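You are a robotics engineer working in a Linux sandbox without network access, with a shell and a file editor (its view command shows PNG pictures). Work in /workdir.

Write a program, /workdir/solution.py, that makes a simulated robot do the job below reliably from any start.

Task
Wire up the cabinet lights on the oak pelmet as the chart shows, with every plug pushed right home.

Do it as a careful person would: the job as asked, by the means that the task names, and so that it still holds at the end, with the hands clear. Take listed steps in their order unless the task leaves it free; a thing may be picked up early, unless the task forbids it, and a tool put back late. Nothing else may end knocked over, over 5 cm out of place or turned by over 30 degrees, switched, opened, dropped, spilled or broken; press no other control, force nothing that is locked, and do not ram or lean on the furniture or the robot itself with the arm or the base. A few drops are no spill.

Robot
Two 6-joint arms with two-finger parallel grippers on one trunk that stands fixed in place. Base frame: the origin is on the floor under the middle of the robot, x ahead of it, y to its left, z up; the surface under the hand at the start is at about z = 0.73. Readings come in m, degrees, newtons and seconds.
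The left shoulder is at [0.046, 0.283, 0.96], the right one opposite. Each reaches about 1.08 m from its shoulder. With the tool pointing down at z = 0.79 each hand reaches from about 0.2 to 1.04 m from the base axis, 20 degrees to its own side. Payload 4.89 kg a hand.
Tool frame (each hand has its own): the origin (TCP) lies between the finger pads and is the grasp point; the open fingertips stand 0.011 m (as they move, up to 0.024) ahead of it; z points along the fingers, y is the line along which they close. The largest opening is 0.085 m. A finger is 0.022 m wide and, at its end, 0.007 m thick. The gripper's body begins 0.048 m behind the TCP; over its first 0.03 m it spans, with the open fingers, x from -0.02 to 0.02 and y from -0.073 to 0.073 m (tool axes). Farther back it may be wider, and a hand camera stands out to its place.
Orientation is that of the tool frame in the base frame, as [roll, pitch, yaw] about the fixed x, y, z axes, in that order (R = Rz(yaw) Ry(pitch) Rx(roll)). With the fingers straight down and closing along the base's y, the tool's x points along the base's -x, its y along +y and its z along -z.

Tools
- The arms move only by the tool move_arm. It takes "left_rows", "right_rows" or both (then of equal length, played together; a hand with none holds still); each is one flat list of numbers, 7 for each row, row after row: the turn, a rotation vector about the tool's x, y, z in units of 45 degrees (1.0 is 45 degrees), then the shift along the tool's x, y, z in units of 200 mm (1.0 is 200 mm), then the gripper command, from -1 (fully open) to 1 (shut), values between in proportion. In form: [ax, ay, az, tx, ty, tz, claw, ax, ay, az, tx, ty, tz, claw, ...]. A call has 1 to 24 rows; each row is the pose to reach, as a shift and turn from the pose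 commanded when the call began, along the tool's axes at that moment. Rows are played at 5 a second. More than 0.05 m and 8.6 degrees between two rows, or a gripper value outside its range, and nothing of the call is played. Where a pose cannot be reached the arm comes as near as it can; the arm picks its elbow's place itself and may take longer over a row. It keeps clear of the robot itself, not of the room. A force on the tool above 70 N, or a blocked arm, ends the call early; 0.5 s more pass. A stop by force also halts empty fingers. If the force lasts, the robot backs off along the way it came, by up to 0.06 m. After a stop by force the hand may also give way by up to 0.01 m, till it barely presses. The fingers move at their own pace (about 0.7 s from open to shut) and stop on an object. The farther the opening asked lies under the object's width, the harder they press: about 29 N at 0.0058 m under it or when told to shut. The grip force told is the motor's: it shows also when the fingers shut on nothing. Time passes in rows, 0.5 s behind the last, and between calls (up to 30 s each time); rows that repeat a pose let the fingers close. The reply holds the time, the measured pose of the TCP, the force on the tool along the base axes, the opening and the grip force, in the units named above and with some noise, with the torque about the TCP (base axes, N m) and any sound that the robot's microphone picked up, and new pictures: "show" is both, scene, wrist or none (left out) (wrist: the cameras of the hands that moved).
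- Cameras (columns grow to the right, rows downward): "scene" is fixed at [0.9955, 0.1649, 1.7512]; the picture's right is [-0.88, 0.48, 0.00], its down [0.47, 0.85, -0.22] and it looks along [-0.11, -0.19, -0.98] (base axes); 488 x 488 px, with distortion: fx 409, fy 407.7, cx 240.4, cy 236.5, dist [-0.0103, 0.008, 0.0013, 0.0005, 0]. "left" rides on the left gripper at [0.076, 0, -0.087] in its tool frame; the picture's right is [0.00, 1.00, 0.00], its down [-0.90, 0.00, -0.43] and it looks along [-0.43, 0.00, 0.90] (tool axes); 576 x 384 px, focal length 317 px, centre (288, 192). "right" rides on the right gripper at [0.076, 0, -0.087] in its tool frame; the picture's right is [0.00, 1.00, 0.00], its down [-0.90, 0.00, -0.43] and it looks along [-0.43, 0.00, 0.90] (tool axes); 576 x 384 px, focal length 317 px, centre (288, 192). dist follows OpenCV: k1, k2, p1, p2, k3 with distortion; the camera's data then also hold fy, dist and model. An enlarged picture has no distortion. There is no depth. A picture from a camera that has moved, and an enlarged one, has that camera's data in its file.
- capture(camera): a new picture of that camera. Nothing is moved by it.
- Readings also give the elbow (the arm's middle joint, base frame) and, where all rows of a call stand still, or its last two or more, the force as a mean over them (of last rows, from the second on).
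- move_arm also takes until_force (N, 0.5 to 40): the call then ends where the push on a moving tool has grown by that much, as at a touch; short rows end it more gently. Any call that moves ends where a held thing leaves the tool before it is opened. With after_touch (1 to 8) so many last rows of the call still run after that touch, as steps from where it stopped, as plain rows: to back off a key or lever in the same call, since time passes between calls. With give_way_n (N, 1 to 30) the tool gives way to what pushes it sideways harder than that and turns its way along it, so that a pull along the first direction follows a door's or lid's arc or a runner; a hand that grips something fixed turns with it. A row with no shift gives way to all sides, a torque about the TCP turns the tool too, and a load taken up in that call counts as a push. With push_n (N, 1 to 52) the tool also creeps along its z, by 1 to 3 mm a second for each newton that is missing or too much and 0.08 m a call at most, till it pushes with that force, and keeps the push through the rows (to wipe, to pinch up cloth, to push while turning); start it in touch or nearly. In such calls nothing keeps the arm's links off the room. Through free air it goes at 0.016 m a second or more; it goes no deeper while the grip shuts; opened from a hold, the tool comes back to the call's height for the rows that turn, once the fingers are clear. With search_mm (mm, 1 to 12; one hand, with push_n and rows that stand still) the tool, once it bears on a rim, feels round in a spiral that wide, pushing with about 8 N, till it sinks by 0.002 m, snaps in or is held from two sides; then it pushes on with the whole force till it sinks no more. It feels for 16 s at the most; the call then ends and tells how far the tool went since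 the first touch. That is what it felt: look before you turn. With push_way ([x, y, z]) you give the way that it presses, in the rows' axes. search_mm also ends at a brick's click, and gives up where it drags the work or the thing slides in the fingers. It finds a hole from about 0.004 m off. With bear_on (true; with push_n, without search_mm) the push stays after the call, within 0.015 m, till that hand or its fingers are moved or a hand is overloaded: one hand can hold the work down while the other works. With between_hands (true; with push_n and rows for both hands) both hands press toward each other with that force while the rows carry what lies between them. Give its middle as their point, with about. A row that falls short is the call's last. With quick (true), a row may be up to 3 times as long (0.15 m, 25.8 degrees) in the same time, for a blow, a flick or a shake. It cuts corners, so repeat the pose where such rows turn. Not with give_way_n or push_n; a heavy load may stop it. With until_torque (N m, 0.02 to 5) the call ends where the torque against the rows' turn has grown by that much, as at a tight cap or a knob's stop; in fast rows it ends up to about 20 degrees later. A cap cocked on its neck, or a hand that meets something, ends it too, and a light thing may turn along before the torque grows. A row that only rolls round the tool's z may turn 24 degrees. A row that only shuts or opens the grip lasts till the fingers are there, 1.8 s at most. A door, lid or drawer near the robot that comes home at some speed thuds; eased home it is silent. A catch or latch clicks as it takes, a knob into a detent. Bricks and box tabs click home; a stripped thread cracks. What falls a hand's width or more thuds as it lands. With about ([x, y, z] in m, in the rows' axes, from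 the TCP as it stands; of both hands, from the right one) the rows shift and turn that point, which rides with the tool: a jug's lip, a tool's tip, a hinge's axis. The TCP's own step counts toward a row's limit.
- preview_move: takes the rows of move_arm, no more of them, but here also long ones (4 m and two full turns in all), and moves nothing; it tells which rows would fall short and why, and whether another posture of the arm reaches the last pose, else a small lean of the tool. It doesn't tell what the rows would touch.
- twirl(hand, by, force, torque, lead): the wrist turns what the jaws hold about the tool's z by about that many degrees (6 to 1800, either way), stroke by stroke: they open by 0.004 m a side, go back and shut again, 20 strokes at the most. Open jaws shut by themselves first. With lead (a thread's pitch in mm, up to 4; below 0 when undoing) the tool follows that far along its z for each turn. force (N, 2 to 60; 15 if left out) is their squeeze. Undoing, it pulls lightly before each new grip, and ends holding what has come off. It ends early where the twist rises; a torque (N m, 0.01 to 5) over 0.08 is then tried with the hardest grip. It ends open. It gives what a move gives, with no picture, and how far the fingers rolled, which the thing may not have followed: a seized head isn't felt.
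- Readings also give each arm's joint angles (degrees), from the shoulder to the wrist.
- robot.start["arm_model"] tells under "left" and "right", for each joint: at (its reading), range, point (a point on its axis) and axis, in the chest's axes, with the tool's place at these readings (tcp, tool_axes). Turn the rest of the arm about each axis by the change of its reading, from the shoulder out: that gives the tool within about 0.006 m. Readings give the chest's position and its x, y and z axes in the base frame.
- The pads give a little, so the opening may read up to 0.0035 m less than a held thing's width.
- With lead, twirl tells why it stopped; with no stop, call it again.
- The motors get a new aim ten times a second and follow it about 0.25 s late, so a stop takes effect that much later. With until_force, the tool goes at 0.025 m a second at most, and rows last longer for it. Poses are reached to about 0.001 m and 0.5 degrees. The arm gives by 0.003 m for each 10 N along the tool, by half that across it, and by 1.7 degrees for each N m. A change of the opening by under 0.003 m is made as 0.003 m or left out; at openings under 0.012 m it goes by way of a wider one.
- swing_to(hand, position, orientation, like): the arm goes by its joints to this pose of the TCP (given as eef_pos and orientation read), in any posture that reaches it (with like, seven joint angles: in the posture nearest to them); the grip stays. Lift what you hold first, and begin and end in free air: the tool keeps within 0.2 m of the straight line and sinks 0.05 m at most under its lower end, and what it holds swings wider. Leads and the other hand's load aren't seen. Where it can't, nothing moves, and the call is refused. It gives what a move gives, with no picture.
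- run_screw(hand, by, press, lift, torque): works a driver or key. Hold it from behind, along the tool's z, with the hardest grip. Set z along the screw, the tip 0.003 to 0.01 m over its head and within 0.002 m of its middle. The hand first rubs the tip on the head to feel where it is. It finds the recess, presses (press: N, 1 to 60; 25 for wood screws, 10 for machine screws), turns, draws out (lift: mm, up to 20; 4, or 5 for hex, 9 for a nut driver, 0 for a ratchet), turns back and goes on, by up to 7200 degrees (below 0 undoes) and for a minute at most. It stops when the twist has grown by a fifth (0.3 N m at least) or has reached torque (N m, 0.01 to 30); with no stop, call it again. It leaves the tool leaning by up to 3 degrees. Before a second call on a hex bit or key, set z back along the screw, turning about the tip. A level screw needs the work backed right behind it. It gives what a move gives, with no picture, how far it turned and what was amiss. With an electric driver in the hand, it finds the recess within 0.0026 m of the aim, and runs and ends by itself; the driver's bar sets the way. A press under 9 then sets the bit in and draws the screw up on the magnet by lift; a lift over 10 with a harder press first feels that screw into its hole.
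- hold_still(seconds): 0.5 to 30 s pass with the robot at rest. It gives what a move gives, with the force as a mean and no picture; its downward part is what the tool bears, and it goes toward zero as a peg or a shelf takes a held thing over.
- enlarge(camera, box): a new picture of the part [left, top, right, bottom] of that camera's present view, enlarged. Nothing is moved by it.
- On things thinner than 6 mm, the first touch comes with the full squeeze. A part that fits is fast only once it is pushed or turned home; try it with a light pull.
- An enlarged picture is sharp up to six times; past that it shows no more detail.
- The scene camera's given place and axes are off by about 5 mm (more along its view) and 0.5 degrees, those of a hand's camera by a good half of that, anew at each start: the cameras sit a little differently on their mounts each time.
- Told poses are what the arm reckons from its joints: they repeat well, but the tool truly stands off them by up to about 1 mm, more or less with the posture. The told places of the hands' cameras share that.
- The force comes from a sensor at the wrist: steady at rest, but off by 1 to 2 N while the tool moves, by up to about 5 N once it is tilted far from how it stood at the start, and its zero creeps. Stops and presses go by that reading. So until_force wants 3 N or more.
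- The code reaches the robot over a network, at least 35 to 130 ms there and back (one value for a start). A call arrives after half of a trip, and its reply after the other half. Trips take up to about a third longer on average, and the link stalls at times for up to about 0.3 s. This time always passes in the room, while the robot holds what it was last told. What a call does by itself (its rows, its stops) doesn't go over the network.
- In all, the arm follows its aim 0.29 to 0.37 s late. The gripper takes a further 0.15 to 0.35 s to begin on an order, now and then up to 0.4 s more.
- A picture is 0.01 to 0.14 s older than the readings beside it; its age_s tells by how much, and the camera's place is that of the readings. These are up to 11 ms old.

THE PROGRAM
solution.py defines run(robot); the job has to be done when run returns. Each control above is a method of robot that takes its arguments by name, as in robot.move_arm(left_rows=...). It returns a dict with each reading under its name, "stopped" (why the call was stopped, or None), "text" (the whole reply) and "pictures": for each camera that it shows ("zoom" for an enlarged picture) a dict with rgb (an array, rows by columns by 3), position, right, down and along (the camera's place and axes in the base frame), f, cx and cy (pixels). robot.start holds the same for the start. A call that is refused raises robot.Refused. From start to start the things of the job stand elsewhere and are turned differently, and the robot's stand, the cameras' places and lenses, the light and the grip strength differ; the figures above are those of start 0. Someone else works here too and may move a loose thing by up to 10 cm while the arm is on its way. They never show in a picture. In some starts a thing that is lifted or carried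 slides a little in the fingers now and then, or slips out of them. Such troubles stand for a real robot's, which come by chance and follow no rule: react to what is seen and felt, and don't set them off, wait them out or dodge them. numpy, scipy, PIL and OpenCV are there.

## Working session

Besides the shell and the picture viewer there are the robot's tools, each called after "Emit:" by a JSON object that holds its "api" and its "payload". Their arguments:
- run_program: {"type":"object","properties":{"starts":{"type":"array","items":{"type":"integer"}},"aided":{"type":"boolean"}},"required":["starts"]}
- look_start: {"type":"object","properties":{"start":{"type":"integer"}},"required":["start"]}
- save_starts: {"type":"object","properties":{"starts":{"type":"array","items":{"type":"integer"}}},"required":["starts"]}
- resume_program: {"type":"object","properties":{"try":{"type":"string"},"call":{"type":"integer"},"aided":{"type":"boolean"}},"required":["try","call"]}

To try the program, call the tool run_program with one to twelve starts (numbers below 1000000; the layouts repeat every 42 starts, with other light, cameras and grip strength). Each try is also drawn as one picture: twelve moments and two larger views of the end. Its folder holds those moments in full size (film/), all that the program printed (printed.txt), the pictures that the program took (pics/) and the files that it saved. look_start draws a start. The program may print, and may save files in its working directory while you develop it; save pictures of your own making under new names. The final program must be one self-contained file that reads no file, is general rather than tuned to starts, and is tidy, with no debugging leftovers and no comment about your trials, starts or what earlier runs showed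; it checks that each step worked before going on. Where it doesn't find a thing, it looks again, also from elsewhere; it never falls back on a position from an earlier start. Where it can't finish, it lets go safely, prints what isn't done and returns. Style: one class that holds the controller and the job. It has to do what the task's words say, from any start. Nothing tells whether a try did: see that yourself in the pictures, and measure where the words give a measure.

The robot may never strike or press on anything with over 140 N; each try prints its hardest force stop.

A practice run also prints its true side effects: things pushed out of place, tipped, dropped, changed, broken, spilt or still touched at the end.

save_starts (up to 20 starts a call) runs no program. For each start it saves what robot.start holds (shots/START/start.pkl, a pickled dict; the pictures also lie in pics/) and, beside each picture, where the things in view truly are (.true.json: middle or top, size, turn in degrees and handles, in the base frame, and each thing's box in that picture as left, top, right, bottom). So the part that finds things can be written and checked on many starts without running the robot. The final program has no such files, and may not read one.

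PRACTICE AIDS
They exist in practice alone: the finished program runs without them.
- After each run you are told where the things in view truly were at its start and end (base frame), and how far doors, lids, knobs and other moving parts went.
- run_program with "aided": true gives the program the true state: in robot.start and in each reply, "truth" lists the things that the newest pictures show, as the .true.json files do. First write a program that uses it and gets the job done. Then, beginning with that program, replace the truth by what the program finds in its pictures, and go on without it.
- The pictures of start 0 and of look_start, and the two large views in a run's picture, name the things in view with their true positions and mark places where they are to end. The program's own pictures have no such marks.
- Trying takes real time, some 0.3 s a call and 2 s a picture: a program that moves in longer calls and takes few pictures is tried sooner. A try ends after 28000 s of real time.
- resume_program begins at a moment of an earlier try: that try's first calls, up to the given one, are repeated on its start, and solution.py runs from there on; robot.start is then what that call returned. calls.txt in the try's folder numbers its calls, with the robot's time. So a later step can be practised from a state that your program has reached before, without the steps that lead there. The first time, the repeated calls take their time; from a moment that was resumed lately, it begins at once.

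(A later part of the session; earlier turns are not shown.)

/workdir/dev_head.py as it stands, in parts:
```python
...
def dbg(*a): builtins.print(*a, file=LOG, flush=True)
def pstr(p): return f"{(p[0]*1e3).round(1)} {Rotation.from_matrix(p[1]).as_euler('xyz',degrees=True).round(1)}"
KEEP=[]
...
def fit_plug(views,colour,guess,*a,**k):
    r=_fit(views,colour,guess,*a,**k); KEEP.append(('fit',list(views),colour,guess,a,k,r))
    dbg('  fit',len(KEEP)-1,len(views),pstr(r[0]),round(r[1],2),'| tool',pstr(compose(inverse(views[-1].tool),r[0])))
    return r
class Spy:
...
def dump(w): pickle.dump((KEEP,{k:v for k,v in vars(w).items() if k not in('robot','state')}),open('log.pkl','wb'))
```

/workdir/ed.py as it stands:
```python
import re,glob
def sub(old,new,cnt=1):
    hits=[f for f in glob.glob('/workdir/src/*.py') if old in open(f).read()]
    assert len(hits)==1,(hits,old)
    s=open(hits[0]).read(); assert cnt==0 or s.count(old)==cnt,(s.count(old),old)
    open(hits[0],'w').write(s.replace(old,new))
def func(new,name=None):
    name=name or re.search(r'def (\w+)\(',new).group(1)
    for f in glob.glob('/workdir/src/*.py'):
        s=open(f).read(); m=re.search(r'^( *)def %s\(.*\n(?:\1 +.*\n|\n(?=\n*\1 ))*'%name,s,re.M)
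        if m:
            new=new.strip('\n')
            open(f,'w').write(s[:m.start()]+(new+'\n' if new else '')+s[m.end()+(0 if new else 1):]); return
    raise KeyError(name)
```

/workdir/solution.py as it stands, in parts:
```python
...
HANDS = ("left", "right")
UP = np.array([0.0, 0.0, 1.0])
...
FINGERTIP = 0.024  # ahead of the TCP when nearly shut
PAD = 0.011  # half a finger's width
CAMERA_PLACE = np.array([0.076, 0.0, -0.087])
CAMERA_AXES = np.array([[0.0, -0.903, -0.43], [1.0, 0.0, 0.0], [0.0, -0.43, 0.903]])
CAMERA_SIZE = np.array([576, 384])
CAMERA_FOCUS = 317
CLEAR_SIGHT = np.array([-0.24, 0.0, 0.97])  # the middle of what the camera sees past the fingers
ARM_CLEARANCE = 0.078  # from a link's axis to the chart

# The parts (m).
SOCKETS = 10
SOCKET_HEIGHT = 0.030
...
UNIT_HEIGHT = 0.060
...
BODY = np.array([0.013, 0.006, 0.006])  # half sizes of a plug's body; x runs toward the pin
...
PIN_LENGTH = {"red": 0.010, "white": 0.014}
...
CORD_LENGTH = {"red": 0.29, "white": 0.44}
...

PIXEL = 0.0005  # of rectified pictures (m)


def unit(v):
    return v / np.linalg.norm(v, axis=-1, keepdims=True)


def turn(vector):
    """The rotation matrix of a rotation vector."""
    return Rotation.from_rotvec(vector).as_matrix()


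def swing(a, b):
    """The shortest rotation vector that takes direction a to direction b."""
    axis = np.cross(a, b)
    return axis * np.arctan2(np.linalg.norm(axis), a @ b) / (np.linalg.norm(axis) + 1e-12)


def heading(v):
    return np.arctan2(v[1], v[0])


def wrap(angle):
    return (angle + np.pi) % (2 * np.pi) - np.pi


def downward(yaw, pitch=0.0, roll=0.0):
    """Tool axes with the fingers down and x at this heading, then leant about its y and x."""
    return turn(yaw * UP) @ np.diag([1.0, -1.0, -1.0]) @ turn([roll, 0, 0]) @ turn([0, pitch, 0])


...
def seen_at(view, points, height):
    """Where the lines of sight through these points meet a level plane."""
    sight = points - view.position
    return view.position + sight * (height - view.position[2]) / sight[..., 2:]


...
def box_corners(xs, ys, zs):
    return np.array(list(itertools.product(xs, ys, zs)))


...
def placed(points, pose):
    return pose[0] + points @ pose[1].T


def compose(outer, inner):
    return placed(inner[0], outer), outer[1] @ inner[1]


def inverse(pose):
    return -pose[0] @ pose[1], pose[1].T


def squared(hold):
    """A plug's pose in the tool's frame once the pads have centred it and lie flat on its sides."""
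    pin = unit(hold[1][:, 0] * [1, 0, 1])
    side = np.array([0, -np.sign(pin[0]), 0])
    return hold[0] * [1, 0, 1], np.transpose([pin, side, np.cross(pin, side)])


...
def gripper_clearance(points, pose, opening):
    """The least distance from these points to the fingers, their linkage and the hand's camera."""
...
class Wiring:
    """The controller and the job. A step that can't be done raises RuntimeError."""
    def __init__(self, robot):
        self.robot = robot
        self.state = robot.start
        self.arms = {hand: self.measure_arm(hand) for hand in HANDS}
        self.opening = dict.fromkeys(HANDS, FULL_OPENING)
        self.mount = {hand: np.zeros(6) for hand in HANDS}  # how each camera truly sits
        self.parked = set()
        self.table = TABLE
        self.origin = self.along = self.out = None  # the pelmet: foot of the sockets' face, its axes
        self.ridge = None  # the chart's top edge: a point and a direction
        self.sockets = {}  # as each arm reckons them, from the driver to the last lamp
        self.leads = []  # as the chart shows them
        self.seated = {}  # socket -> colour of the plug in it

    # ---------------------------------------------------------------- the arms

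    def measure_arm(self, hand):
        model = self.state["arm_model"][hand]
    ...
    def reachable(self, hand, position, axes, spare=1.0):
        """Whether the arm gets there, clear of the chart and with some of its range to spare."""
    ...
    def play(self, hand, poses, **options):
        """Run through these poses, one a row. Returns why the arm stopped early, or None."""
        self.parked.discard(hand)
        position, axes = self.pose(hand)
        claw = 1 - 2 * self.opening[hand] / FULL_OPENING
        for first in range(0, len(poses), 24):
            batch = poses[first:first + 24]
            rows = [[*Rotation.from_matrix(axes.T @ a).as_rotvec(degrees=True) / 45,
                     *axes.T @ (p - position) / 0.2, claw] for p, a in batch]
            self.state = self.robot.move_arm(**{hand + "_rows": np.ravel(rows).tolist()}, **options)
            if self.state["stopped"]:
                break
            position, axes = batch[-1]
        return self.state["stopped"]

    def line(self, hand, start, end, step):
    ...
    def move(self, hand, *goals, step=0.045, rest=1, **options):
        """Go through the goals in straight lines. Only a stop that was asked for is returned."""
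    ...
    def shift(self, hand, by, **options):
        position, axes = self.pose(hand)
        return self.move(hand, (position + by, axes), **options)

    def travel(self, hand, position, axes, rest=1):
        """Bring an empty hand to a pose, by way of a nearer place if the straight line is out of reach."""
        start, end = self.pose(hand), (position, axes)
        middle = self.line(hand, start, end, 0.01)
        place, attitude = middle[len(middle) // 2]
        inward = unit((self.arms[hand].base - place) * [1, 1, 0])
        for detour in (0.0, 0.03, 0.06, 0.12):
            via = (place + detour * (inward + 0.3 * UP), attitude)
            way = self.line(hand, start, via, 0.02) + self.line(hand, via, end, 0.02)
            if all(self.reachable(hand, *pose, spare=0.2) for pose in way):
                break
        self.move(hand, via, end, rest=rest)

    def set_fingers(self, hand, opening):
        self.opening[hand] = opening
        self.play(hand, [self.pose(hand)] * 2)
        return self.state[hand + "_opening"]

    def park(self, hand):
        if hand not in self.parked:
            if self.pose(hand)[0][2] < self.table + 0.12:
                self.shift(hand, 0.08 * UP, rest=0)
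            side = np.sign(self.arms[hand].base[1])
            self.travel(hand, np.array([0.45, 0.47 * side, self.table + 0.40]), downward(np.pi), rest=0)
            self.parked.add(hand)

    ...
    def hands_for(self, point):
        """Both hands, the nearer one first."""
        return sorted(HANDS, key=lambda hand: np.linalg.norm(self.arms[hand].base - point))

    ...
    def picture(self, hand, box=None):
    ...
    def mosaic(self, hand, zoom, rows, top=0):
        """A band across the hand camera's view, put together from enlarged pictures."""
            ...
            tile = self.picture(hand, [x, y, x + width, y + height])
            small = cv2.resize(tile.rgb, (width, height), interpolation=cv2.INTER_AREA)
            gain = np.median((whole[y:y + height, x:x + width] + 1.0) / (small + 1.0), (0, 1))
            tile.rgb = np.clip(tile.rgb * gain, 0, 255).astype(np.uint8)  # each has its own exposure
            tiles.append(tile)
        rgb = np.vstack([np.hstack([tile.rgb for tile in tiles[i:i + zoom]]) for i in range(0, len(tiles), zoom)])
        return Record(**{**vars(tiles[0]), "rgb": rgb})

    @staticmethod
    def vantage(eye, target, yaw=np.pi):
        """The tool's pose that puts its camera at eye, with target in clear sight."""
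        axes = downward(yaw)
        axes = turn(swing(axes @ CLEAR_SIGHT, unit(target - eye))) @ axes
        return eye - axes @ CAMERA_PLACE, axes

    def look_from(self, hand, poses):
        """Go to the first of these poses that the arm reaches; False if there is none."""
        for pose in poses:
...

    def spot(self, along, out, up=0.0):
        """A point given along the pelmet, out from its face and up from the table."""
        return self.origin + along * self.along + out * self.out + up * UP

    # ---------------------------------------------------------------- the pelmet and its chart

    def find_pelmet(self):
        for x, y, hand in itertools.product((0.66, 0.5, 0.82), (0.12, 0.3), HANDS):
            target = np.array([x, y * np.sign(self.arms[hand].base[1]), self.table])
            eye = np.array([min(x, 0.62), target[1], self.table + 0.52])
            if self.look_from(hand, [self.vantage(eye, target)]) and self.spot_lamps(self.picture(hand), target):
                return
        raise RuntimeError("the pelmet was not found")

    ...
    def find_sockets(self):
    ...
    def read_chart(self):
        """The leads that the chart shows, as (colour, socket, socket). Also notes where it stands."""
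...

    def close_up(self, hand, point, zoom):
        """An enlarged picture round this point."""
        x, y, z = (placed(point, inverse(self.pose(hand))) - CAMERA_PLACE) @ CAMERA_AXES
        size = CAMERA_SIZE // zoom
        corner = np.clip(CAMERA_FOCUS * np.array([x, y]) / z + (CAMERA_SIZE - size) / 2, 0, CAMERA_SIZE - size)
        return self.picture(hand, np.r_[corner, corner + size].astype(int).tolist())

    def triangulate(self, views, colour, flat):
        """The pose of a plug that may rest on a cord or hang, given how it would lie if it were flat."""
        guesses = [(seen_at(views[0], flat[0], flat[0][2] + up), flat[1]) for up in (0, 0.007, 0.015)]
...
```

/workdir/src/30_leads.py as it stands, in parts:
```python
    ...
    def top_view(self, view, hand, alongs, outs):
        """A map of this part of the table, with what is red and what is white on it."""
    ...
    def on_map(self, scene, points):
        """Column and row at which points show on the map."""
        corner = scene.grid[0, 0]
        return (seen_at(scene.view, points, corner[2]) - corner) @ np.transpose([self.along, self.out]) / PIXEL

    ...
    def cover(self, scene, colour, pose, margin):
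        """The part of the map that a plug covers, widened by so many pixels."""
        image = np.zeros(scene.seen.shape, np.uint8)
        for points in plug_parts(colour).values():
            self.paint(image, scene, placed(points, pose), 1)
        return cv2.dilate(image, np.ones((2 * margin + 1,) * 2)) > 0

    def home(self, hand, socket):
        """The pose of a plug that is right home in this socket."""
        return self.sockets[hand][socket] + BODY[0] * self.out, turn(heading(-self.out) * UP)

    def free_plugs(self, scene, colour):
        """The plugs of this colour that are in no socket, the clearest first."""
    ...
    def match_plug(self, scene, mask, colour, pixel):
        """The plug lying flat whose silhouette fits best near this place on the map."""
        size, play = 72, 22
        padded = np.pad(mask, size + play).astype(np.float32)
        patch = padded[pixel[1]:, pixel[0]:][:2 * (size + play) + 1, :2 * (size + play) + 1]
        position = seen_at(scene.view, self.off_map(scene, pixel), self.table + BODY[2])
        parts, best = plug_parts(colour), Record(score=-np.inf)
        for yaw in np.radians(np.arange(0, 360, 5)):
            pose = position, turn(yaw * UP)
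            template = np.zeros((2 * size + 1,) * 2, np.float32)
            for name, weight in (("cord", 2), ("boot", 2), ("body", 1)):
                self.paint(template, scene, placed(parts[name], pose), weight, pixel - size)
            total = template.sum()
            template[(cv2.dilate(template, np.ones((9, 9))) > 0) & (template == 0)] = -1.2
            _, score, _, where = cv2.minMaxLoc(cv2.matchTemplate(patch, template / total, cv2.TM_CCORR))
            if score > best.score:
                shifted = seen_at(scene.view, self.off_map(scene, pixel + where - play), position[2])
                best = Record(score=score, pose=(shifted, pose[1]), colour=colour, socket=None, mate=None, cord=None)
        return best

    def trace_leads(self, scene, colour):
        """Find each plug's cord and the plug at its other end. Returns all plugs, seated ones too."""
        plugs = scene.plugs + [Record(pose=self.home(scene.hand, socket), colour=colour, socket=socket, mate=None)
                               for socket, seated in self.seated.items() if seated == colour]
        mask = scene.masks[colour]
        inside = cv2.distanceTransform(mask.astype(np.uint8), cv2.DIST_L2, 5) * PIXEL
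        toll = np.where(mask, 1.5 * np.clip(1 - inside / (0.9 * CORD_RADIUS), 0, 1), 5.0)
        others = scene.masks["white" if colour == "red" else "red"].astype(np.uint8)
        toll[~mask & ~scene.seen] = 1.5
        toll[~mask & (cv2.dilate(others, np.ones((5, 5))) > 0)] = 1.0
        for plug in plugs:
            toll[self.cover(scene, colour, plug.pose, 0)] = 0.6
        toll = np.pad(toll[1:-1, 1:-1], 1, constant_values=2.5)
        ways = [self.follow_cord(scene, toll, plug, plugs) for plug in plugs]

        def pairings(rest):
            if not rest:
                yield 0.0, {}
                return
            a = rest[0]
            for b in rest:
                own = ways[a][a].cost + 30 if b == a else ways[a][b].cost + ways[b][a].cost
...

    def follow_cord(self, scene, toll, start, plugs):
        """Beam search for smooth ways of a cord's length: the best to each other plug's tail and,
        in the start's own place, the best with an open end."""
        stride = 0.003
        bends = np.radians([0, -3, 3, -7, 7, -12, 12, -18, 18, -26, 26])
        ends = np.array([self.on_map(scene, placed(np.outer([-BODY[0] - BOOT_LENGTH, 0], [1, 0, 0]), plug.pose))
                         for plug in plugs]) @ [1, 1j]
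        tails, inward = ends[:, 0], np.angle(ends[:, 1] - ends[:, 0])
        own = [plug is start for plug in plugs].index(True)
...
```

View /workdir/v/a.png

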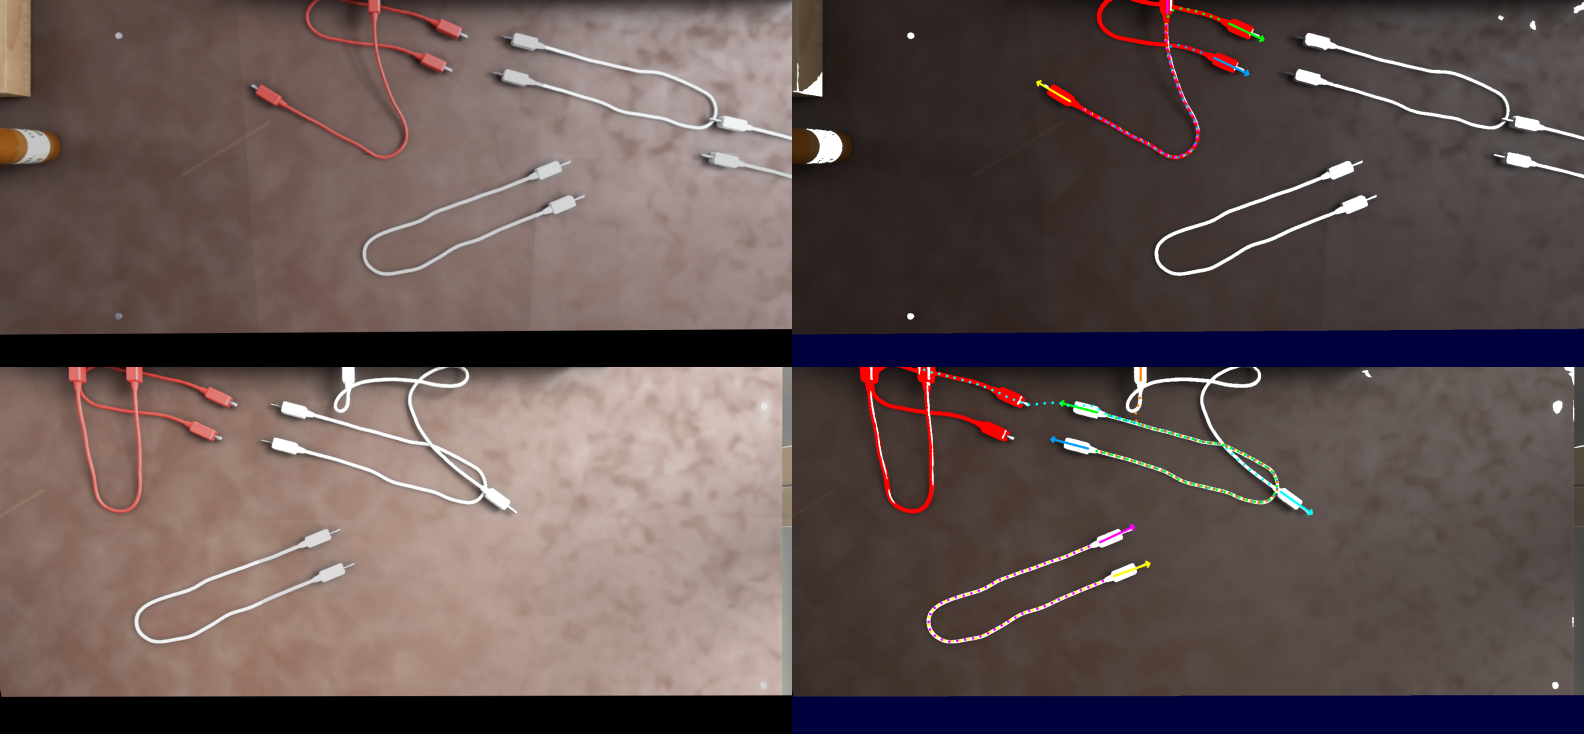

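```bash
cd /workdir && python - <<'E'
from ed import *
sub('''        self.seated = {}  # socket -> colour of the plug in it
''','''        self.seated = {}  # socket -> colour of the plug in it
        self.pairs = {colour: [] for colour in CORD_LENGTH}  # where each lead's two plugs were last
        self.handled = []  # where plugs were reached for
        self.snapped = False
''')
sub('''            self.state = self.robot.move_arm(**{hand + "_rows": np.ravel(rows).tolist()}, **options)
''','''            try:
                self.state = self.robot.move_arm(**{hand + "_rows": np.ravel(rows).tolist()}, **options)
            except self.robot.Refused as refusal:
                raise RuntimeError(refusal) from refusal
            self.snapped |= "snap" in str(self.state.get("heard"))
''')
func('''
    def yaw(self, hand, position, axes):
        """The tool's heading, counted within the range that the wrist can turn through."""
        posture = self.posture(hand, position, axes)
        near = np.pi + (posture.pan + posture.twist if posture else 0)
        return near + wrap(heading(turn(swing(axes[:, 2], -UP)) @ axes[:, 0]) - near)

    def line(self, hand, start, end, step):
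        """Poses from start to end, turning the way that the wrist's range allows."""
        a, b = (np.r_[pose[0], swing(-UP, pose[1][:, 2]), self.yaw(hand, *pose)] for pose in (start, end))
        count = int(max(np.linalg.norm((b - a)[:3]) / step, np.linalg.norm((b - a)[3:]) / np.radians(7.5))) + 1
        return [(x[:3], turn(x[3:6]) @ downward(x[6])) for x in np.linspace(a, b, count + 1)[1:]]
''','line')
sub('''    def travel(self, hand, position, axes, rest=1):
        """Bring an empty hand to a pose, by way''','''    def travel(self, hand, position, axes, **options):
        """Bring a hand to a pose, by way''')
sub('''        self.move(hand, via, end, rest=rest)''','''        return self.move(hand, via, end, **options)''')
func('''
    def spot(self, along, out, up=0.0):
        """A point given along the pelmet, out from its face and up from the table."""
        return self.origin + along * self.along + out * self.out + up * UP

    def whereabouts(self, points):
        """How far points lie along the pelmet, and out from its face."""
        return (points - self.origin) @ self.along, (points - self.origin) @ self.out
''')
func('''
    def survey(self, attempt):
        """Look down on the leads; each further attempt looks from elsewhere."""
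        empty = [k for k in range(SOCKETS) if k not in self.seated]
        wanted = [k for k in empty if self.far_end(k) in self.seated] or empty
        along = 0.6 * self.whereabouts(self.sockets["left"][wanted].mean(0))[0] + (0, 0.09, -0.09, 0.2, -0.2)[attempt % 5]
        eyes = [self.spot(along, out, up) for out, up in ((0.14, 0.55), (0.08, 0.51), (0.02, 0.46))]
        poses = [self.vantage(eye, eye + unit(self.spot(along, -0.02) - eye) + unit(self.spot(along, 0.38) - eye))
                 for eye in eyes]
        for pose, hand in itertools.product(poses, sorted(HANDS, key=lambda hand: hand in self.parked)):
            if self.look_from(hand, [pose]):
                return self.top_view(self.mosaic(hand, 3, 2), hand, (along - 0.48, along + 0.48), (0, 0.42))
        raise RuntimeError("no arm reaches a place to look from")
''')
sub('''        """Find each plug's cord and the plug at its other end. Returns all plugs, seated ones too."""
        plugs = scene.plugs + [Record(pose=self.home(scene.hand, socket), colour=colour, socket=socket, mate=None)
                               for socket, seated in self.seated.items() if seated == colour]
''','''        """The plugs of the unfinished leads of this colour, each with its cord and its mate."""
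        plugs = self.free_plugs(scene, colour)
        plugs += [Record(pose=self.home(scene.hand, socket), colour=colour, socket=socket)
                  for socket, seated in self.seated.items() if seated == colour and self.far_end(socket) not in self.seated]
''')
sub("constant_values=2.5","constant_values=1.5")
s=open('src/30_leads.py').read()
a=s.index("        ways = [self.follow_cord"); b=s.index("    def follow_cord")
s=s[:a]+'''        self.pair_up(plugs, colour, [self.follow_cord(scene, toll, plug, plugs) for plug in plugs])
        return plugs

    def pair_up(self, plugs, colour, ways):
        """Choose mates by how well a cord joins them and by where the pairs were last."""
        unfinished = sum(c == colour and not (a in self.seated and b in self.seated) for c, a, b in self.leads)

        def strayed(*members):
            gaps = [np.linalg.norm([plugs[k].pose[0] for k in members] - pair[::way][:len(members)], axis=1)
                    for pair in self.pairs[colour] for way in (1, -1)]
            return 25 * min(((gap / (gap + 0.02)).sum() for gap in gaps), default=len(members))

        def pairings(rest, unseen):
            if not rest:
                yield 0.0, {}
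                return
            a = rest[0]
            for b in rest[unseen == 0:]:
                own = (min(ways[a][a].cost + 20, 60) + strayed(a) if b == a else
                       min(2 * min(ways[a][b].cost, ways[b][a].cost), 130) + strayed(a, b))
                for cost, mates in pairings([k for k in rest if k not in (a, b)], unseen - (b == a)):
                    yield cost + own, {a: b, b: a, **mates}

        ranked = sorted(pairings(list(range(len(plugs))), 2 * unfinished - len(plugs)), key=lambda pairing: pairing[0])
        least, mates = ranked[0]
        for a, plug in enumerate(plugs):
            plug.mate = plugs[mates[a]] if mates[a] != a else None
            plug.cord = min(ways[a][mates[a]], ways[a][a], key=lambda way: way.cost).path
            plug.certainty = min((cost - least for cost, other in ranked if other[a] != mates[a]), default=np.inf)
        if len(plugs) == 2 * unfinished and all(plug.certainty > CERTAIN for plug in plugs):
            self.pairs[colour] = [np.array([plugs[a].pose[0], plugs[b].pose[0]]) for a, b in mates.items() if a < b]

    def note_move(self, plug, position):
        for pair in self.pairs[plug.colour]:
            pair[np.linalg.norm(pair - plug.pose[0], axis=1) < 0.008] = position

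'''+s[b:]
open('src/30_leads.py','w').write(s)
sub("colour=colour, socket=None, mate=None, cord=None)","colour=colour, socket=None)")
sub('''PIXEL = 0.0005  # of rectified pictures (m)
''','''PIXEL = 0.0005  # of rectified pictures (m)
CERTAIN = 20  # the margin in cost by which a pairing of plugs has to beat the next best
''')
sub('''ARM_CLEARANCE = 0.078  # from a link's axis to the chart
''','''ARM_CLEARANCE = 0.078  # from a link's axis to the chart
ARM_GIVE = 0.0003  # for each newton
''')
sub('''    @staticmethod
    def vantage(''','''    def close_up(self, hand, point, zoom):
        """An enlarged picture round this point."""
        x, y, z = (placed(point, inverse(self.pose(hand))) - CAMERA_PLACE) @ CAMERA_AXES
        size = CAMERA_SIZE // zoom
        corner = np.clip(CAMERA_FOCUS * np.array([x, y]) / z + (CAMERA_SIZE - size) / 2, 0, CAMERA_SIZE - size)
        return self.picture(hand, np.r_[corner, corner + size].astype(int).tolist())

    @staticmethod
    def vantage(''')
E
cat > src/40_handling.py <<'E'
    # ---------------------------------------------------------------- planning a grip

    def fixtures(self, hand, point):
        """Points on the pelmet and on the seated plugs, near this point."""
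        row, _ = self.whereabouts(self.sockets[hand])
        profile = [(0.004, 0.004), (0.004, 0.014), *((0, up) for up in np.linspace(0.02, UNIT_HEIGHT, 6)), (-0.025, 0.068)]
        clouds = [self.spot(np.arange(row[0] - 0.1, row[-1] + 0.07, 0.005)[:, None], out, up) for out, up in profile]
        shell = box_corners(np.linspace(-BODY[0], BODY[0], 7), *np.outer(BODY[1:], [-1, 1]))
        stub = box_corners(-BODY[0] - np.linspace(0, 0.02, 6), *np.outer([0.003, 0.003], [-1, 1]))
        clouds += [placed(np.vstack([shell, stub]), self.home(hand, socket)) for socket in self.seated]
        points = np.vstack(clouds)
        return points[np.linalg.norm(points - point, axis=1) < 0.14]

    def clutter(self, scene, plug):
        """Points on top of the other cords and plugs that lie round this plug."""
        mask = (scene.masks["red"] | scene.masks["white"]) & ~self.cover(scene, plug.colour, plug.pose, 3)
        disc = cv2.getStructuringElement(cv2.MORPH_ELLIPSE, (19, 19))
        stout = cv2.morphologyEx(mask.astype(np.uint8), cv2.MORPH_OPEN, disc) > 0
        near = np.linalg.norm(scene.grid[::3, ::3] - plug.pose[0], axis=2) < 0.06
        cords, plugs = (scene.grid[::3, ::3][near & part[::3, ::3]] for part in (mask & ~stout, stout))
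        cords = cords[abs((cords - plug.pose[0]) @ plug.pose[1][:, 1]) > BODY[1]]
        return cords, seen_at(scene.view, plugs, self.table + 2 * BODY[2])

    def grips(self, scene, plug, hand):
        """The ways in which this hand can take the plug, each with a cost."""
        fixtures = self.fixtures(hand, plug.pose[0])
        cords, plugs = self.clutter(scene, plug)
        pin = plug.pose[1][:, 0]
        frame = turn(heading(pin) * UP) @ turn([0, -np.arcsin(pin[2]), 0])
        grips = []
        for yaw, lean, roll in itertools.product((0, np.pi), (0, -10, 10, 20), (0, -6, 6, -12, 12)):
            axes = frame @ turn(np.radians([roll, 0, 0])) @ turn(np.radians([0, -lean, 0])) @ downward(yaw)
            if not all(self.reachable(hand, plug.pose[0] - FINGERTIP * axes[:, 2] + up * UP, axes) for up in (-0.005, 0.07)):
                continue
            for opening, back, floor in itertools.product((0.026, 0.019), (0.006, 0.002, 0.011), (0.0014, 0.0042)):
                position = plug.pose[0] - back * pin - 0.005 * UP - FINGERTIP * axes[:, 2]
                tips = box_corners((-PAD, PAD), np.array([-1, 1]) * (opening / 2 + 0.006), [FINGERTIP])
                raised = max(self.table + floor - placed(tips, (position, axes))[:, 2].min(), 0)
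                tool = position + raised * UP, axes
                if raised > 0.0055 or (room := gripper_clearance(fixtures, tool, opening)) < 0.002:
                    continue
                x, y, z = placed(cords, inverse(tool)).T
                under = (abs(x) < PAD + 0.001) & (abs(y) < opening / 2 + 0.009)
                cost = (abs(lean) / 10 + (roll / 6) ** 2 + 700 * raised + 250 * abs(back - 0.006) + (opening < 0.02)
                        + 1000 * max(0.006 - room, 0) + 0.05 * under.sum() + 0.2 * (z[under] < FINGERTIP).sum()
                        + 3000 * max(0.002 - gripper_clearance(plugs, tool, opening), 0))
                grips.append(Record(cost=cost, hand=hand, tool=tool, opening=opening, firm=raised < 0.0035,
                                    hold=squared(compose(inverse(tool), (plug.pose[0], frame)))))
        return grips

    def errand(self, grip, socket):
        """What it costs to bring a plug that is taken like this to the socket; None if it can't get there."""
        hand = grip.hand
        position, axes = compose(self.home(hand, socket), inverse(grip.hold))
        if not grip.firm or not all(self.reachable(hand, position + out * self.out, axes) for out in (0, 0.05)):
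            return None
        swung = abs(self.yaw(hand, position, axes) - self.yaw(hand, *grip.tool))
        if swung > np.radians(190) or gripper_clearance(self.fixtures(hand, position), (position, axes), 0.02) < 0.0015:
            return None
        return 0.4 * swung ** 2

    def best_grip(self, grips, socket):
        """The cheapest of these grips. One that isn't direct only serves to lay the plug somewhere better."""
        best = Record(total=np.inf)
        for grip in sorted(grips, key=lambda grip: grip.cost):
            if grip.cost < best.total:
                errand = self.errand(grip, socket)
                total = grip.cost + (15 if errand is None else errand)
                best = min(best, Record(**vars(grip), total=total, direct=errand is not None), key=lambda g: g.total)
        return best

    # ---------------------------------------------------------------- taking and laying down

    def triangulate(self, views, colour, flat):
        """The pose of a plug that may rest on a cord or hang, given how it would lie if it were flat."""
        guesses = [(seen_at(views[0], flat[0], flat[0][2] + up), flat[1]) for up in (0, 0.007, 0.015)]
        pose, share = max((fit_plug(views, colour, guess, [4, 4, 6, 8, 15, 8], 0.003) for guess in guesses),
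                          key=lambda fit: fit[1])
        if share < 0.4:
            raise RuntimeError("the plug is not where it was seen")
        if pose[0][2] - flat[0][2] < 0.0016 and abs(pose[1][2, 0]) < 0.07:
            pose, _ = fit_plug(views, colour, flat, [3, 3, 0.2, 1, 0.1, 8])
        return pose

    def take(self, plug, grip, socket):
        """Look closely at the plug from two places, and grip it. Returns the grip that was used."""
        def plan():
            chosen = self.best_grip(self.grips(scene, plug, hand), socket)
            if chosen.total == np.inf:
                raise RuntimeError("there is no room to take the plug")
            self.opening[hand] = chosen.opening
            return chosen

        hand, colour, (position, axes) = grip.hand, plug.colour, plug.pose
        attitude = grip.tool[1]
        hovers = [(position + attitude @ ([ahead, 0, -0.2] - CAMERA_PLACE), attitude) for ahead in (0.035, 0.05, 0.075)]
        inward = unit((self.arms[hand].base - position) * [1, 1, 0])
        hovers = [(place + back * inward, attitude) for back in (0, 0.02, 0.05) for place, _ in hovers]
        if not self.look_from(hand, hovers):
            raise RuntimeError("the plug is out of reach")
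        along, out = self.whereabouts(position)
        views = [self.close_up(hand, position, 2)]
        scene = self.top_view(views[0], hand, (along - 0.09, along + 0.09), (out - 0.09, out + 0.09))
        same = [other for other in self.free_plugs(scene, colour)
                if np.linalg.norm(other.pose[0] - position) < 0.012 and other.pose[1][:, 0] @ axes[:, 0] > 0.8]
        if not same:
            raise RuntimeError("the plug is not where it was seen")
        plug = same[0]
        plug.pose, _ = fit_plug(views, colour, plug.pose, [3, 3, 0.1, 1, 0.1, 8])
        position, axes = plan().tool
        self.move(hand, (position + 0.07 * UP, axes), step=0.025)
        self.shift(hand, -0.045 * UP, step=0.025, rest=2)
        views.append(self.close_up(hand, plug.pose[0], 3))
        plug.pose = self.triangulate(views, colour, plug.pose)
        grip = plan()
        grip.hold = self.grasp(hand, grip.tool, plug.pose)
        return grip

    def lower(self, hand, position, axes):
        """Come down gently on a pose, and stop at a touch."""
        self.move(hand, (position + 0.018 * UP, axes), (position, axes), step=0.003, until_force=4)
        return np.linalg.norm(self.pose(hand)[0] - position) < 0.004

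    def grasp(self, hand, tool, pose):
        """Come down and shut on the plug at this pose. Returns its pose in the hand."""
        if not self.lower(hand, *tool):
            raise RuntimeError("something is in the fingers' way")
        self.set_fingers(hand, 0.0)
        if not self.holds_plug(hand):
            raise RuntimeError("the fingers did not shut on the plug alone")
        return squared(compose(inverse(self.pose(hand)), pose))

    def holds_plug(self, hand):
        return abs(self.state[hand + "_opening"] - 2 * BODY[1]) < 0.002

    def let_go(self, hand, opening=0.021):
        """Open a little, and draw the hand up clear of the work."""
        if self.opening[hand] == 0:
            self.set_fingers(hand, max(opening, self.state[hand + "_opening"] + 0.006))
        rise = self.table + 0.115 - self.pose(hand)[0][2]
        if rise > 0:
            self.shift(hand, rise * UP, step=0.02, rest=0)

    def lift(self, hand):
        """Raise a plug over the seated ones, and far enough from the face to be turned."""
        position, axes = self.pose(hand)
        position = np.r_[position[:2], self.table + SOCKET_HEIGHT + 0.045]
        away = max(0.055 - self.whereabouts(position)[1], 0) * self.out
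        self.move(hand, (position, axes), (position + away, axes), step=0.012, rest=0)

    def open_ground(self, scene, points):
        """How far these points are from anything that lies on the table."""
        free = scene.seen & ~scene.masks["red"] & ~scene.masks["white"]
        room = cv2.distanceTransform(free.astype(np.uint8), cv2.DIST_L2, 5) * PIXEL
        return ndimage.map_coordinates(room, np.moveaxis(self.on_map(scene, points), -1, 0)[::-1], order=1)

    def lay_down(self, scene, hand, hold, socket):
        """Lay the held plug on open ground before its socket. Returns where."""
        self.lift(hand)
        station, _ = self.whereabouts((2 * self.sockets[hand][socket] + self.sockets[hand][self.far_end(socket)]) / 3)
        choices = np.array(list(itertools.product(np.linspace(-0.1, 0.1, 11), np.linspace(0.075, 0.165, 7),
                                                  np.radians([0, -35, 35, -70, 70, -110, 110]))))
        poses = [(self.spot(station + aside, out, BODY[2] + 0.001), turn((heading(-self.out) + skew) * UP))
                 for aside, out, skew in choices]
        room = self.open_ground(scene, np.array([placed(np.outer([-0.015, 0, 0.012], [1, 0, 0]), pose) for pose in poses]))
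        costs = 400 * np.maximum(0.025 - room.min(1), 0) + abs(choices - [0, 0.1, 0]) @ [20, 20, 2]
        for k in np.argsort(costs):
            position, axes = compose(poses[k], inverse(hold))
            if (all(self.reachable(hand, position + up * UP, axes) for up in (0, 0.05))
                    and abs(self.yaw(hand, position, axes) - self.yaw(hand, *self.pose(hand))) < np.radians(150)):
                self.travel(hand, position + 0.048 * UP, axes, step=0.015, rest=0)
                self.lower(hand, position, axes)
                self.let_go(hand)
                return poses[k][0]
        raise RuntimeError("there is no place to lay the plug")

    # ---------------------------------------------------------------- plugging in

    def held(self, hand, colour, hold):
        """Where the plug now lies in the hand; None if it has slid too far to be pushed in."""
        if not self.holds_plug(hand):
            return None
        guess = compose(self.pose(hand), hold)
        pose, share = fit_plug([self.close_up(hand, guess[0], 3)], colour, guess, [1, 0.5, 1, 1, 1, 1], 0.003)
        now = squared(compose(inverse(self.pose(hand)), pose))
        return now if share > 0.4 and np.linalg.norm(now[0] - hold[0]) < 0.003 else None

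    def enter(self, hand, colour, hold, socket):
        """Carry the plug to the socket and feel its pin into the hole. Returns its pose in the hand, or None."""
        position, axes = compose(self.home(hand, socket), inverse(hold))
        waiting = position + 0.045 * self.out + 0.025 * UP, axes
        self.lift(hand)
        self.travel(hand, *waiting, step=0.015, rest=2)
        for width in (4, 8):
            if (hold := self.held(hand, colour, hold)) is None:
                break
            position, axes = compose(self.home(hand, socket), inverse(hold))
            before = position + (PIN_LENGTH[colour] + 0.003) * self.out
            self.move(hand, (before + 0.004 * self.out + 0.022 * UP, axes), (before, axes), step=0.01)
            self.snapped = False
            tip = placed(np.array([BODY[0] + PIN_LENGTH[colour], 0, 0]), hold)
            self.play(hand, [self.pose(hand)] * 3, push_n=16, search_mm=width, push_way=hold[1][:, 0].tolist(),
                      about=tip.tolist())
            short, aside, above = compose(inverse(self.home(hand, socket)), compose(self.pose(hand), hold))[0]
            if self.snapped or -short < PIN_LENGTH[colour] - 0.003 and np.hypot(aside, above) < 0.006:
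                return hold
            self.move(hand, (self.pose(hand)[0] + 0.015 * self.out, axes), waiting, step=0.006, rest=2)
        return None

    def push_home(self, hand, hold, socket):
        """Push straight in, harder if the plug hasn't snapped. Returns whether it has."""
        position, _ = compose(self.home(hand, socket), inverse(hold))
        for force in (24, 38):
            stroke = (self.pose(hand)[0] - position) @ self.out + ARM_GIVE * force
            self.shift(hand, -stroke * self.out, step=0.001, until_force=force)
            self.shift(hand, ARM_GIVE * (self.force(hand) @ self.out) * 0.8 * self.out)
            if self.snapped:
                break
        return self.snapped

    def inspect(self, hand, colour, socket, sides=(0,)):
        """Look down on a socket. Returns the pose of the plug in it, or None if there is none."""
        position, axes = self.home(hand, socket)
        toward = np.sign((self.arms[hand].base - position) @ self.along) * self.along
        views = []
        for aside in sides:
            eye = position + 0.18 * UP + 0.01 * self.out + aside * toward
            upright = downward(np.pi)
            if not self.look_from(hand, [(eye - upright @ CAMERA_PLACE, upright)]):
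                raise RuntimeError("the socket is out of reach")
            views.append(self.close_up(hand, position, 3))
        pose, share = max((fit_plug(views, colour, (position + out * self.out, axes), [3, 2, 2, 5, 8, 5])
                           for out in (0, 0.004, 0.008)), key=lambda fit: fit[1])
        return pose if share > 0.3 else None

    def is_home(self, hand, pose, socket):
        return (pose[0] - self.home(hand, socket)[0]) @ self.out < 0.0016

    def press_again(self, hand, colour, socket):
        """Take a fresh grip on a plug that is in its socket, set it straight and push it home."""
        self.seated.pop(socket, None)
        for attempt in range(4):
            pose = self.inspect(hand, colour, socket, sides=(0.06, 0))
            if pose is None:
                raise RuntimeError("the plug did not stay in its socket")
            if attempt and self.is_home(hand, pose, socket):
                self.seated[socket] = colour
                return
            pin = pose[1][:, 0]
            axes = turn(swing(-self.out, pin)) @ downward(heading(self.out if self.out[0] < 0 else -self.out))
            position = pose[0] - 0.008 * pin - (FINGERTIP - 0.008) * axes[:, 2]
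            self.opening[hand] = 0.024
            self.move(hand, (position + 0.06 * UP, axes))
            hold = self.grasp(hand, (position, axes), pose)
            position, axes = compose(self.home(hand, socket), inverse(hold))
            gap = (pose[0] - self.home(hand, socket)[0]) @ self.out
            self.snapped = False
            self.move(hand, (position + gap * self.out, axes), step=0.001, until_force=10)
            self.push_home(hand, hold, socket)
            self.let_go(hand)
        raise RuntimeError("the plug does not go home")

E
cat > src/50_job.py <<'E'
    # ---------------------------------------------------------------- the job

    def far_end(self, socket):
        """The socket that the chart joins to this one."""
        return next(a + b - socket for _, a, b in self.leads if socket in (a, b))

    def choices(self, scene, colour):
        """Which plug may go to which socket next, each with a cost."""
        plugs = self.trace_leads(scene, colour)
        begun = [plug for plug in plugs if plug.socket is not None]
        for plug in begun:
            if plug.mate and plug.mate.socket is None and plug.certainty > CERTAIN:
                yield -25, plug.mate, self.far_end(plug.socket)
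        vacant = [k for c, *ends in self.leads if c == colour and not self.seated.keys() & ends for k in ends]
        for plug, socket in itertools.product(plugs, vacant):
            loose = plug.socket is None and plug.mate and plug.mate.socket is None and plug.certainty > CERTAIN
            if begun and not loose:
                continue
            mouth = self.sockets[scene.hand][socket]
            cost = 50 * self.whereabouts(plug.pose[0])[1] + 5 * np.linalg.norm(plug.pose[0] - mouth) + 10 * (not loose)
            if loose:
                mate_on_left = (plug.mate.pose[0] - plug.pose[0]) @ plug.pose[1][:, 1] > 0
                cost += 3 * (mate_on_left != (self.far_end(socket) < socket))
                cost += 150 * max(0.07 - np.linalg.norm(plug.mate.pose[0] - mouth - 0.04 * self.out), 0)
            yield cost, plug, socket

    def advance(self, attempt):
        """Plug in the plug that is best to take next, or lay it where it can be taken properly."""
        scene = self.survey(attempt)
        plans, grips = [], {}
        for colour in sorted({colour for colour, *ends in self.leads if not self.seated.keys() >= set(ends)}):
            for cost, plug, socket in self.choices(scene, colour):
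                if id(plug) not in grips:
                    grips[id(plug)] = [self.grips(scene, plug, hand) for hand in HANDS]
                cost += 12 * sum(np.linalg.norm(place - plug.pose[0]) < 0.015 for place in self.handled)
                for hand, options in zip(HANDS, grips[id(plug)]):
                    grip = self.best_grip(options, socket)
                    plans.append((cost + grip.total + (hand in self.parked), plug, socket, grip))
        cost, plug, socket, grip = min(plans, key=lambda plan: plan[0], default=[np.inf] * 4)
        if cost == np.inf:
            raise RuntimeError("no plug that is needed can be taken")
        self.handled.append(plug.pose[0])
        grip = self.take(plug, grip, socket)
        hand = grip.hand
        hold = grip.direct and self.enter(hand, plug.colour, grip.hold, socket)
        if not hold:
            self.note_move(plug, self.lay_down(scene, hand, grip.hold, socket))
            return
        self.note_move(plug, self.home(hand, socket)[0])
        snapped = self.push_home(hand, hold, socket)
        self.let_go(hand)
        if snapped:
            self.seated[socket] = plug.colour
        else:
            self.press_again(hand, plug.colour, socket)

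    def check_all(self):
        """Look at every plug once more, and push home any that has come loose."""
        for socket, colour in sorted(self.seated.items()):
            hand = self.hands_for(self.sockets["left"][socket])[0]
            pose = self.inspect(hand, colour, socket)
            if pose is None or not self.is_home(hand, pose, socket):
                self.press_again(hand, colour, socket)

    def wire_up(self):
        setbacks = 0
        for _ in range(6 * SOCKETS):
            before = len(self.seated)
            try:
                if before == SOCKETS:
                    self.check_all()
                    return
                self.advance(setbacks)
            except RuntimeError as trouble:
                print(f"Trying again: {trouble}.")
                self.free_hands()
            setbacks = 0 if len(self.seated) > before else setbacks + 1
            if setbacks > 12:
                break
        raise RuntimeError("too many tries failed")

    def free_hands(self):
        for hand in set(HANDS) - self.parked:
            self.let_go(hand)

    def run(self):
        try:
            self.find_pelmet()
            self.leads = self.read_chart()
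            self.find_sockets()
            self.wire_up()
            print("All leads are plugged in as the chart shows.")
        except RuntimeError as trouble:
            empty = [k + 1 for k in range(SOCKETS) if k not in self.seated]
            print(f"Not done, as {trouble}: sockets {empty}, counted from the driver, have no plug home.")
        try:
            self.free_hands()
            for hand in HANDS:
                self.park(hand)
        except RuntimeError as trouble:
            print(f"The hands could not be drawn clear: {trouble}.")


def run(robot):
    Wiring(robot).run()
E
cat > e7.py <<'E'
def print(*a): dbg('PRINT',*a)
class Dev(Wiring):
    def survey(s,a):
        sc=super().survey(a); KEEP.append(('survey',sc.view,sc.hand,{c:[p.copy() for p in v] for c,v in s.pairs.items()},dict(s.seated)))
        dbg('survey',sum(k[0]=='survey' for k in KEEP)-1,sc.hand,'call',s.robot.n,'t',s.state['time'],sorted(s.seated)); return sc
    def trace_leads(s,sc,c):
        P=super().trace_leads(sc,c)
        dbg('  seen',c,' '.join('%s(%d,%d,%d)>%s:%.0f'%('' if p.socket is None else 'S',*np.multiply(s.whereabouts(p.pose[0]),1e3),np.degrees(wrap(heading(p.pose[1][:,0])-heading(-s.out))),p.mate and [q is p.mate for q in P].index(True),p.certainty) for p in P)); return P
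    def take(s,p,g,k):
        dbg('TAKE',p.colour,np.multiply(s.whereabouts(p.pose[0]),1e3).round(),'->',k,g.hand,round(g.total,1),g.direct)
        g=super().take(p,g,k); dbg(' took',round(g.total,1),g.direct,pstr(g.hold),s.state[g.hand+'_opening']); return g
    def held(s,h,c,hold):
        r=super().held(h,c,hold); dbg(' held' if r else 'SLID',r and pstr(r)); return r
    def push_home(s,h,hold,k):
        rel=lambda: pstr(compose(inverse(s.home(h,k)),compose(s.pose(h),hold)))
        a=rel(); b=s.snapped; r=super().push_home(h,hold,k); dbg(' push' if r else 'NOSNAP',a,b,rel(),r); return r
    def inspect(s,h,c,k,**kw):
        r=super().inspect(h,c,k,**kw); dbg(' inspect',k,r and pstr(compose(inverse(s.home(h,k)),r))); return r
    def lay_down(s,*a):
        r=super().lay_down(*a); dbg('LAID',np.multiply(s.whereabouts(r),1e3).round()); return r
def run(robot):
    w=Dev(Spy(robot))
    try: w.run()
    except Exception: dbg('CRASH',traceback.format_exc())
    dbg('END',w.state['time'],w.origin,w.along); dump(w)
E
cat src/*.py dev_head.py e7.py > solution.py; python -m pyflakes solution.py 2>&1 | head; grep -A1 -E "^  fit" runs/011_start{3,17}/out.txt | grep -B1 gap | grep fit | cut -c1-100
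```

```text
python3.13: No module named pyflakes
runs/011_start3/out.txt:  fit 8 1 [ 579.1 -248.2  760.8] [  -0.4   -0.8 -180. ] 0.83 | tool [79.8 -0
runs/011_start3/out.txt:  fit 17 1 [ 582.5 -310.6  762.2] [ -1.7   2.5 179. ] 0.83 | tool [47.2 -0.5
runs/011_start3/out.txt:  fit 26 1 [578.9 -15.9 761. ] [  -0.2   -1.  -179.9] 0.83 | tool [80.8 -0.8
runs/011_start3/out.txt:  fit 35 1 [578.6  53.  761.1] [   0.4   -0.8 -179.9] 0.64 | tool [80.3  0.1
runs/011_start17/out.txt:  fit 8 1 [721.3 198.4 760.8] [-0.1 -1.9  0.1] 0.91 | tool [71.4 -0.  82.6]
runs/011_start17/out.txt:  fit 16 1 [721.4 260.6 760.8] [ 0.6 -2.1  0.1] 0.94 | tool [71.2 -0.5 83.6
runs/011_start17/out.txt:  fit 25 1 [721.7 -33.8 759.6] [ 0.1 -0.3  0.1] 0.71 | tool [80.3  0.  83. 
```

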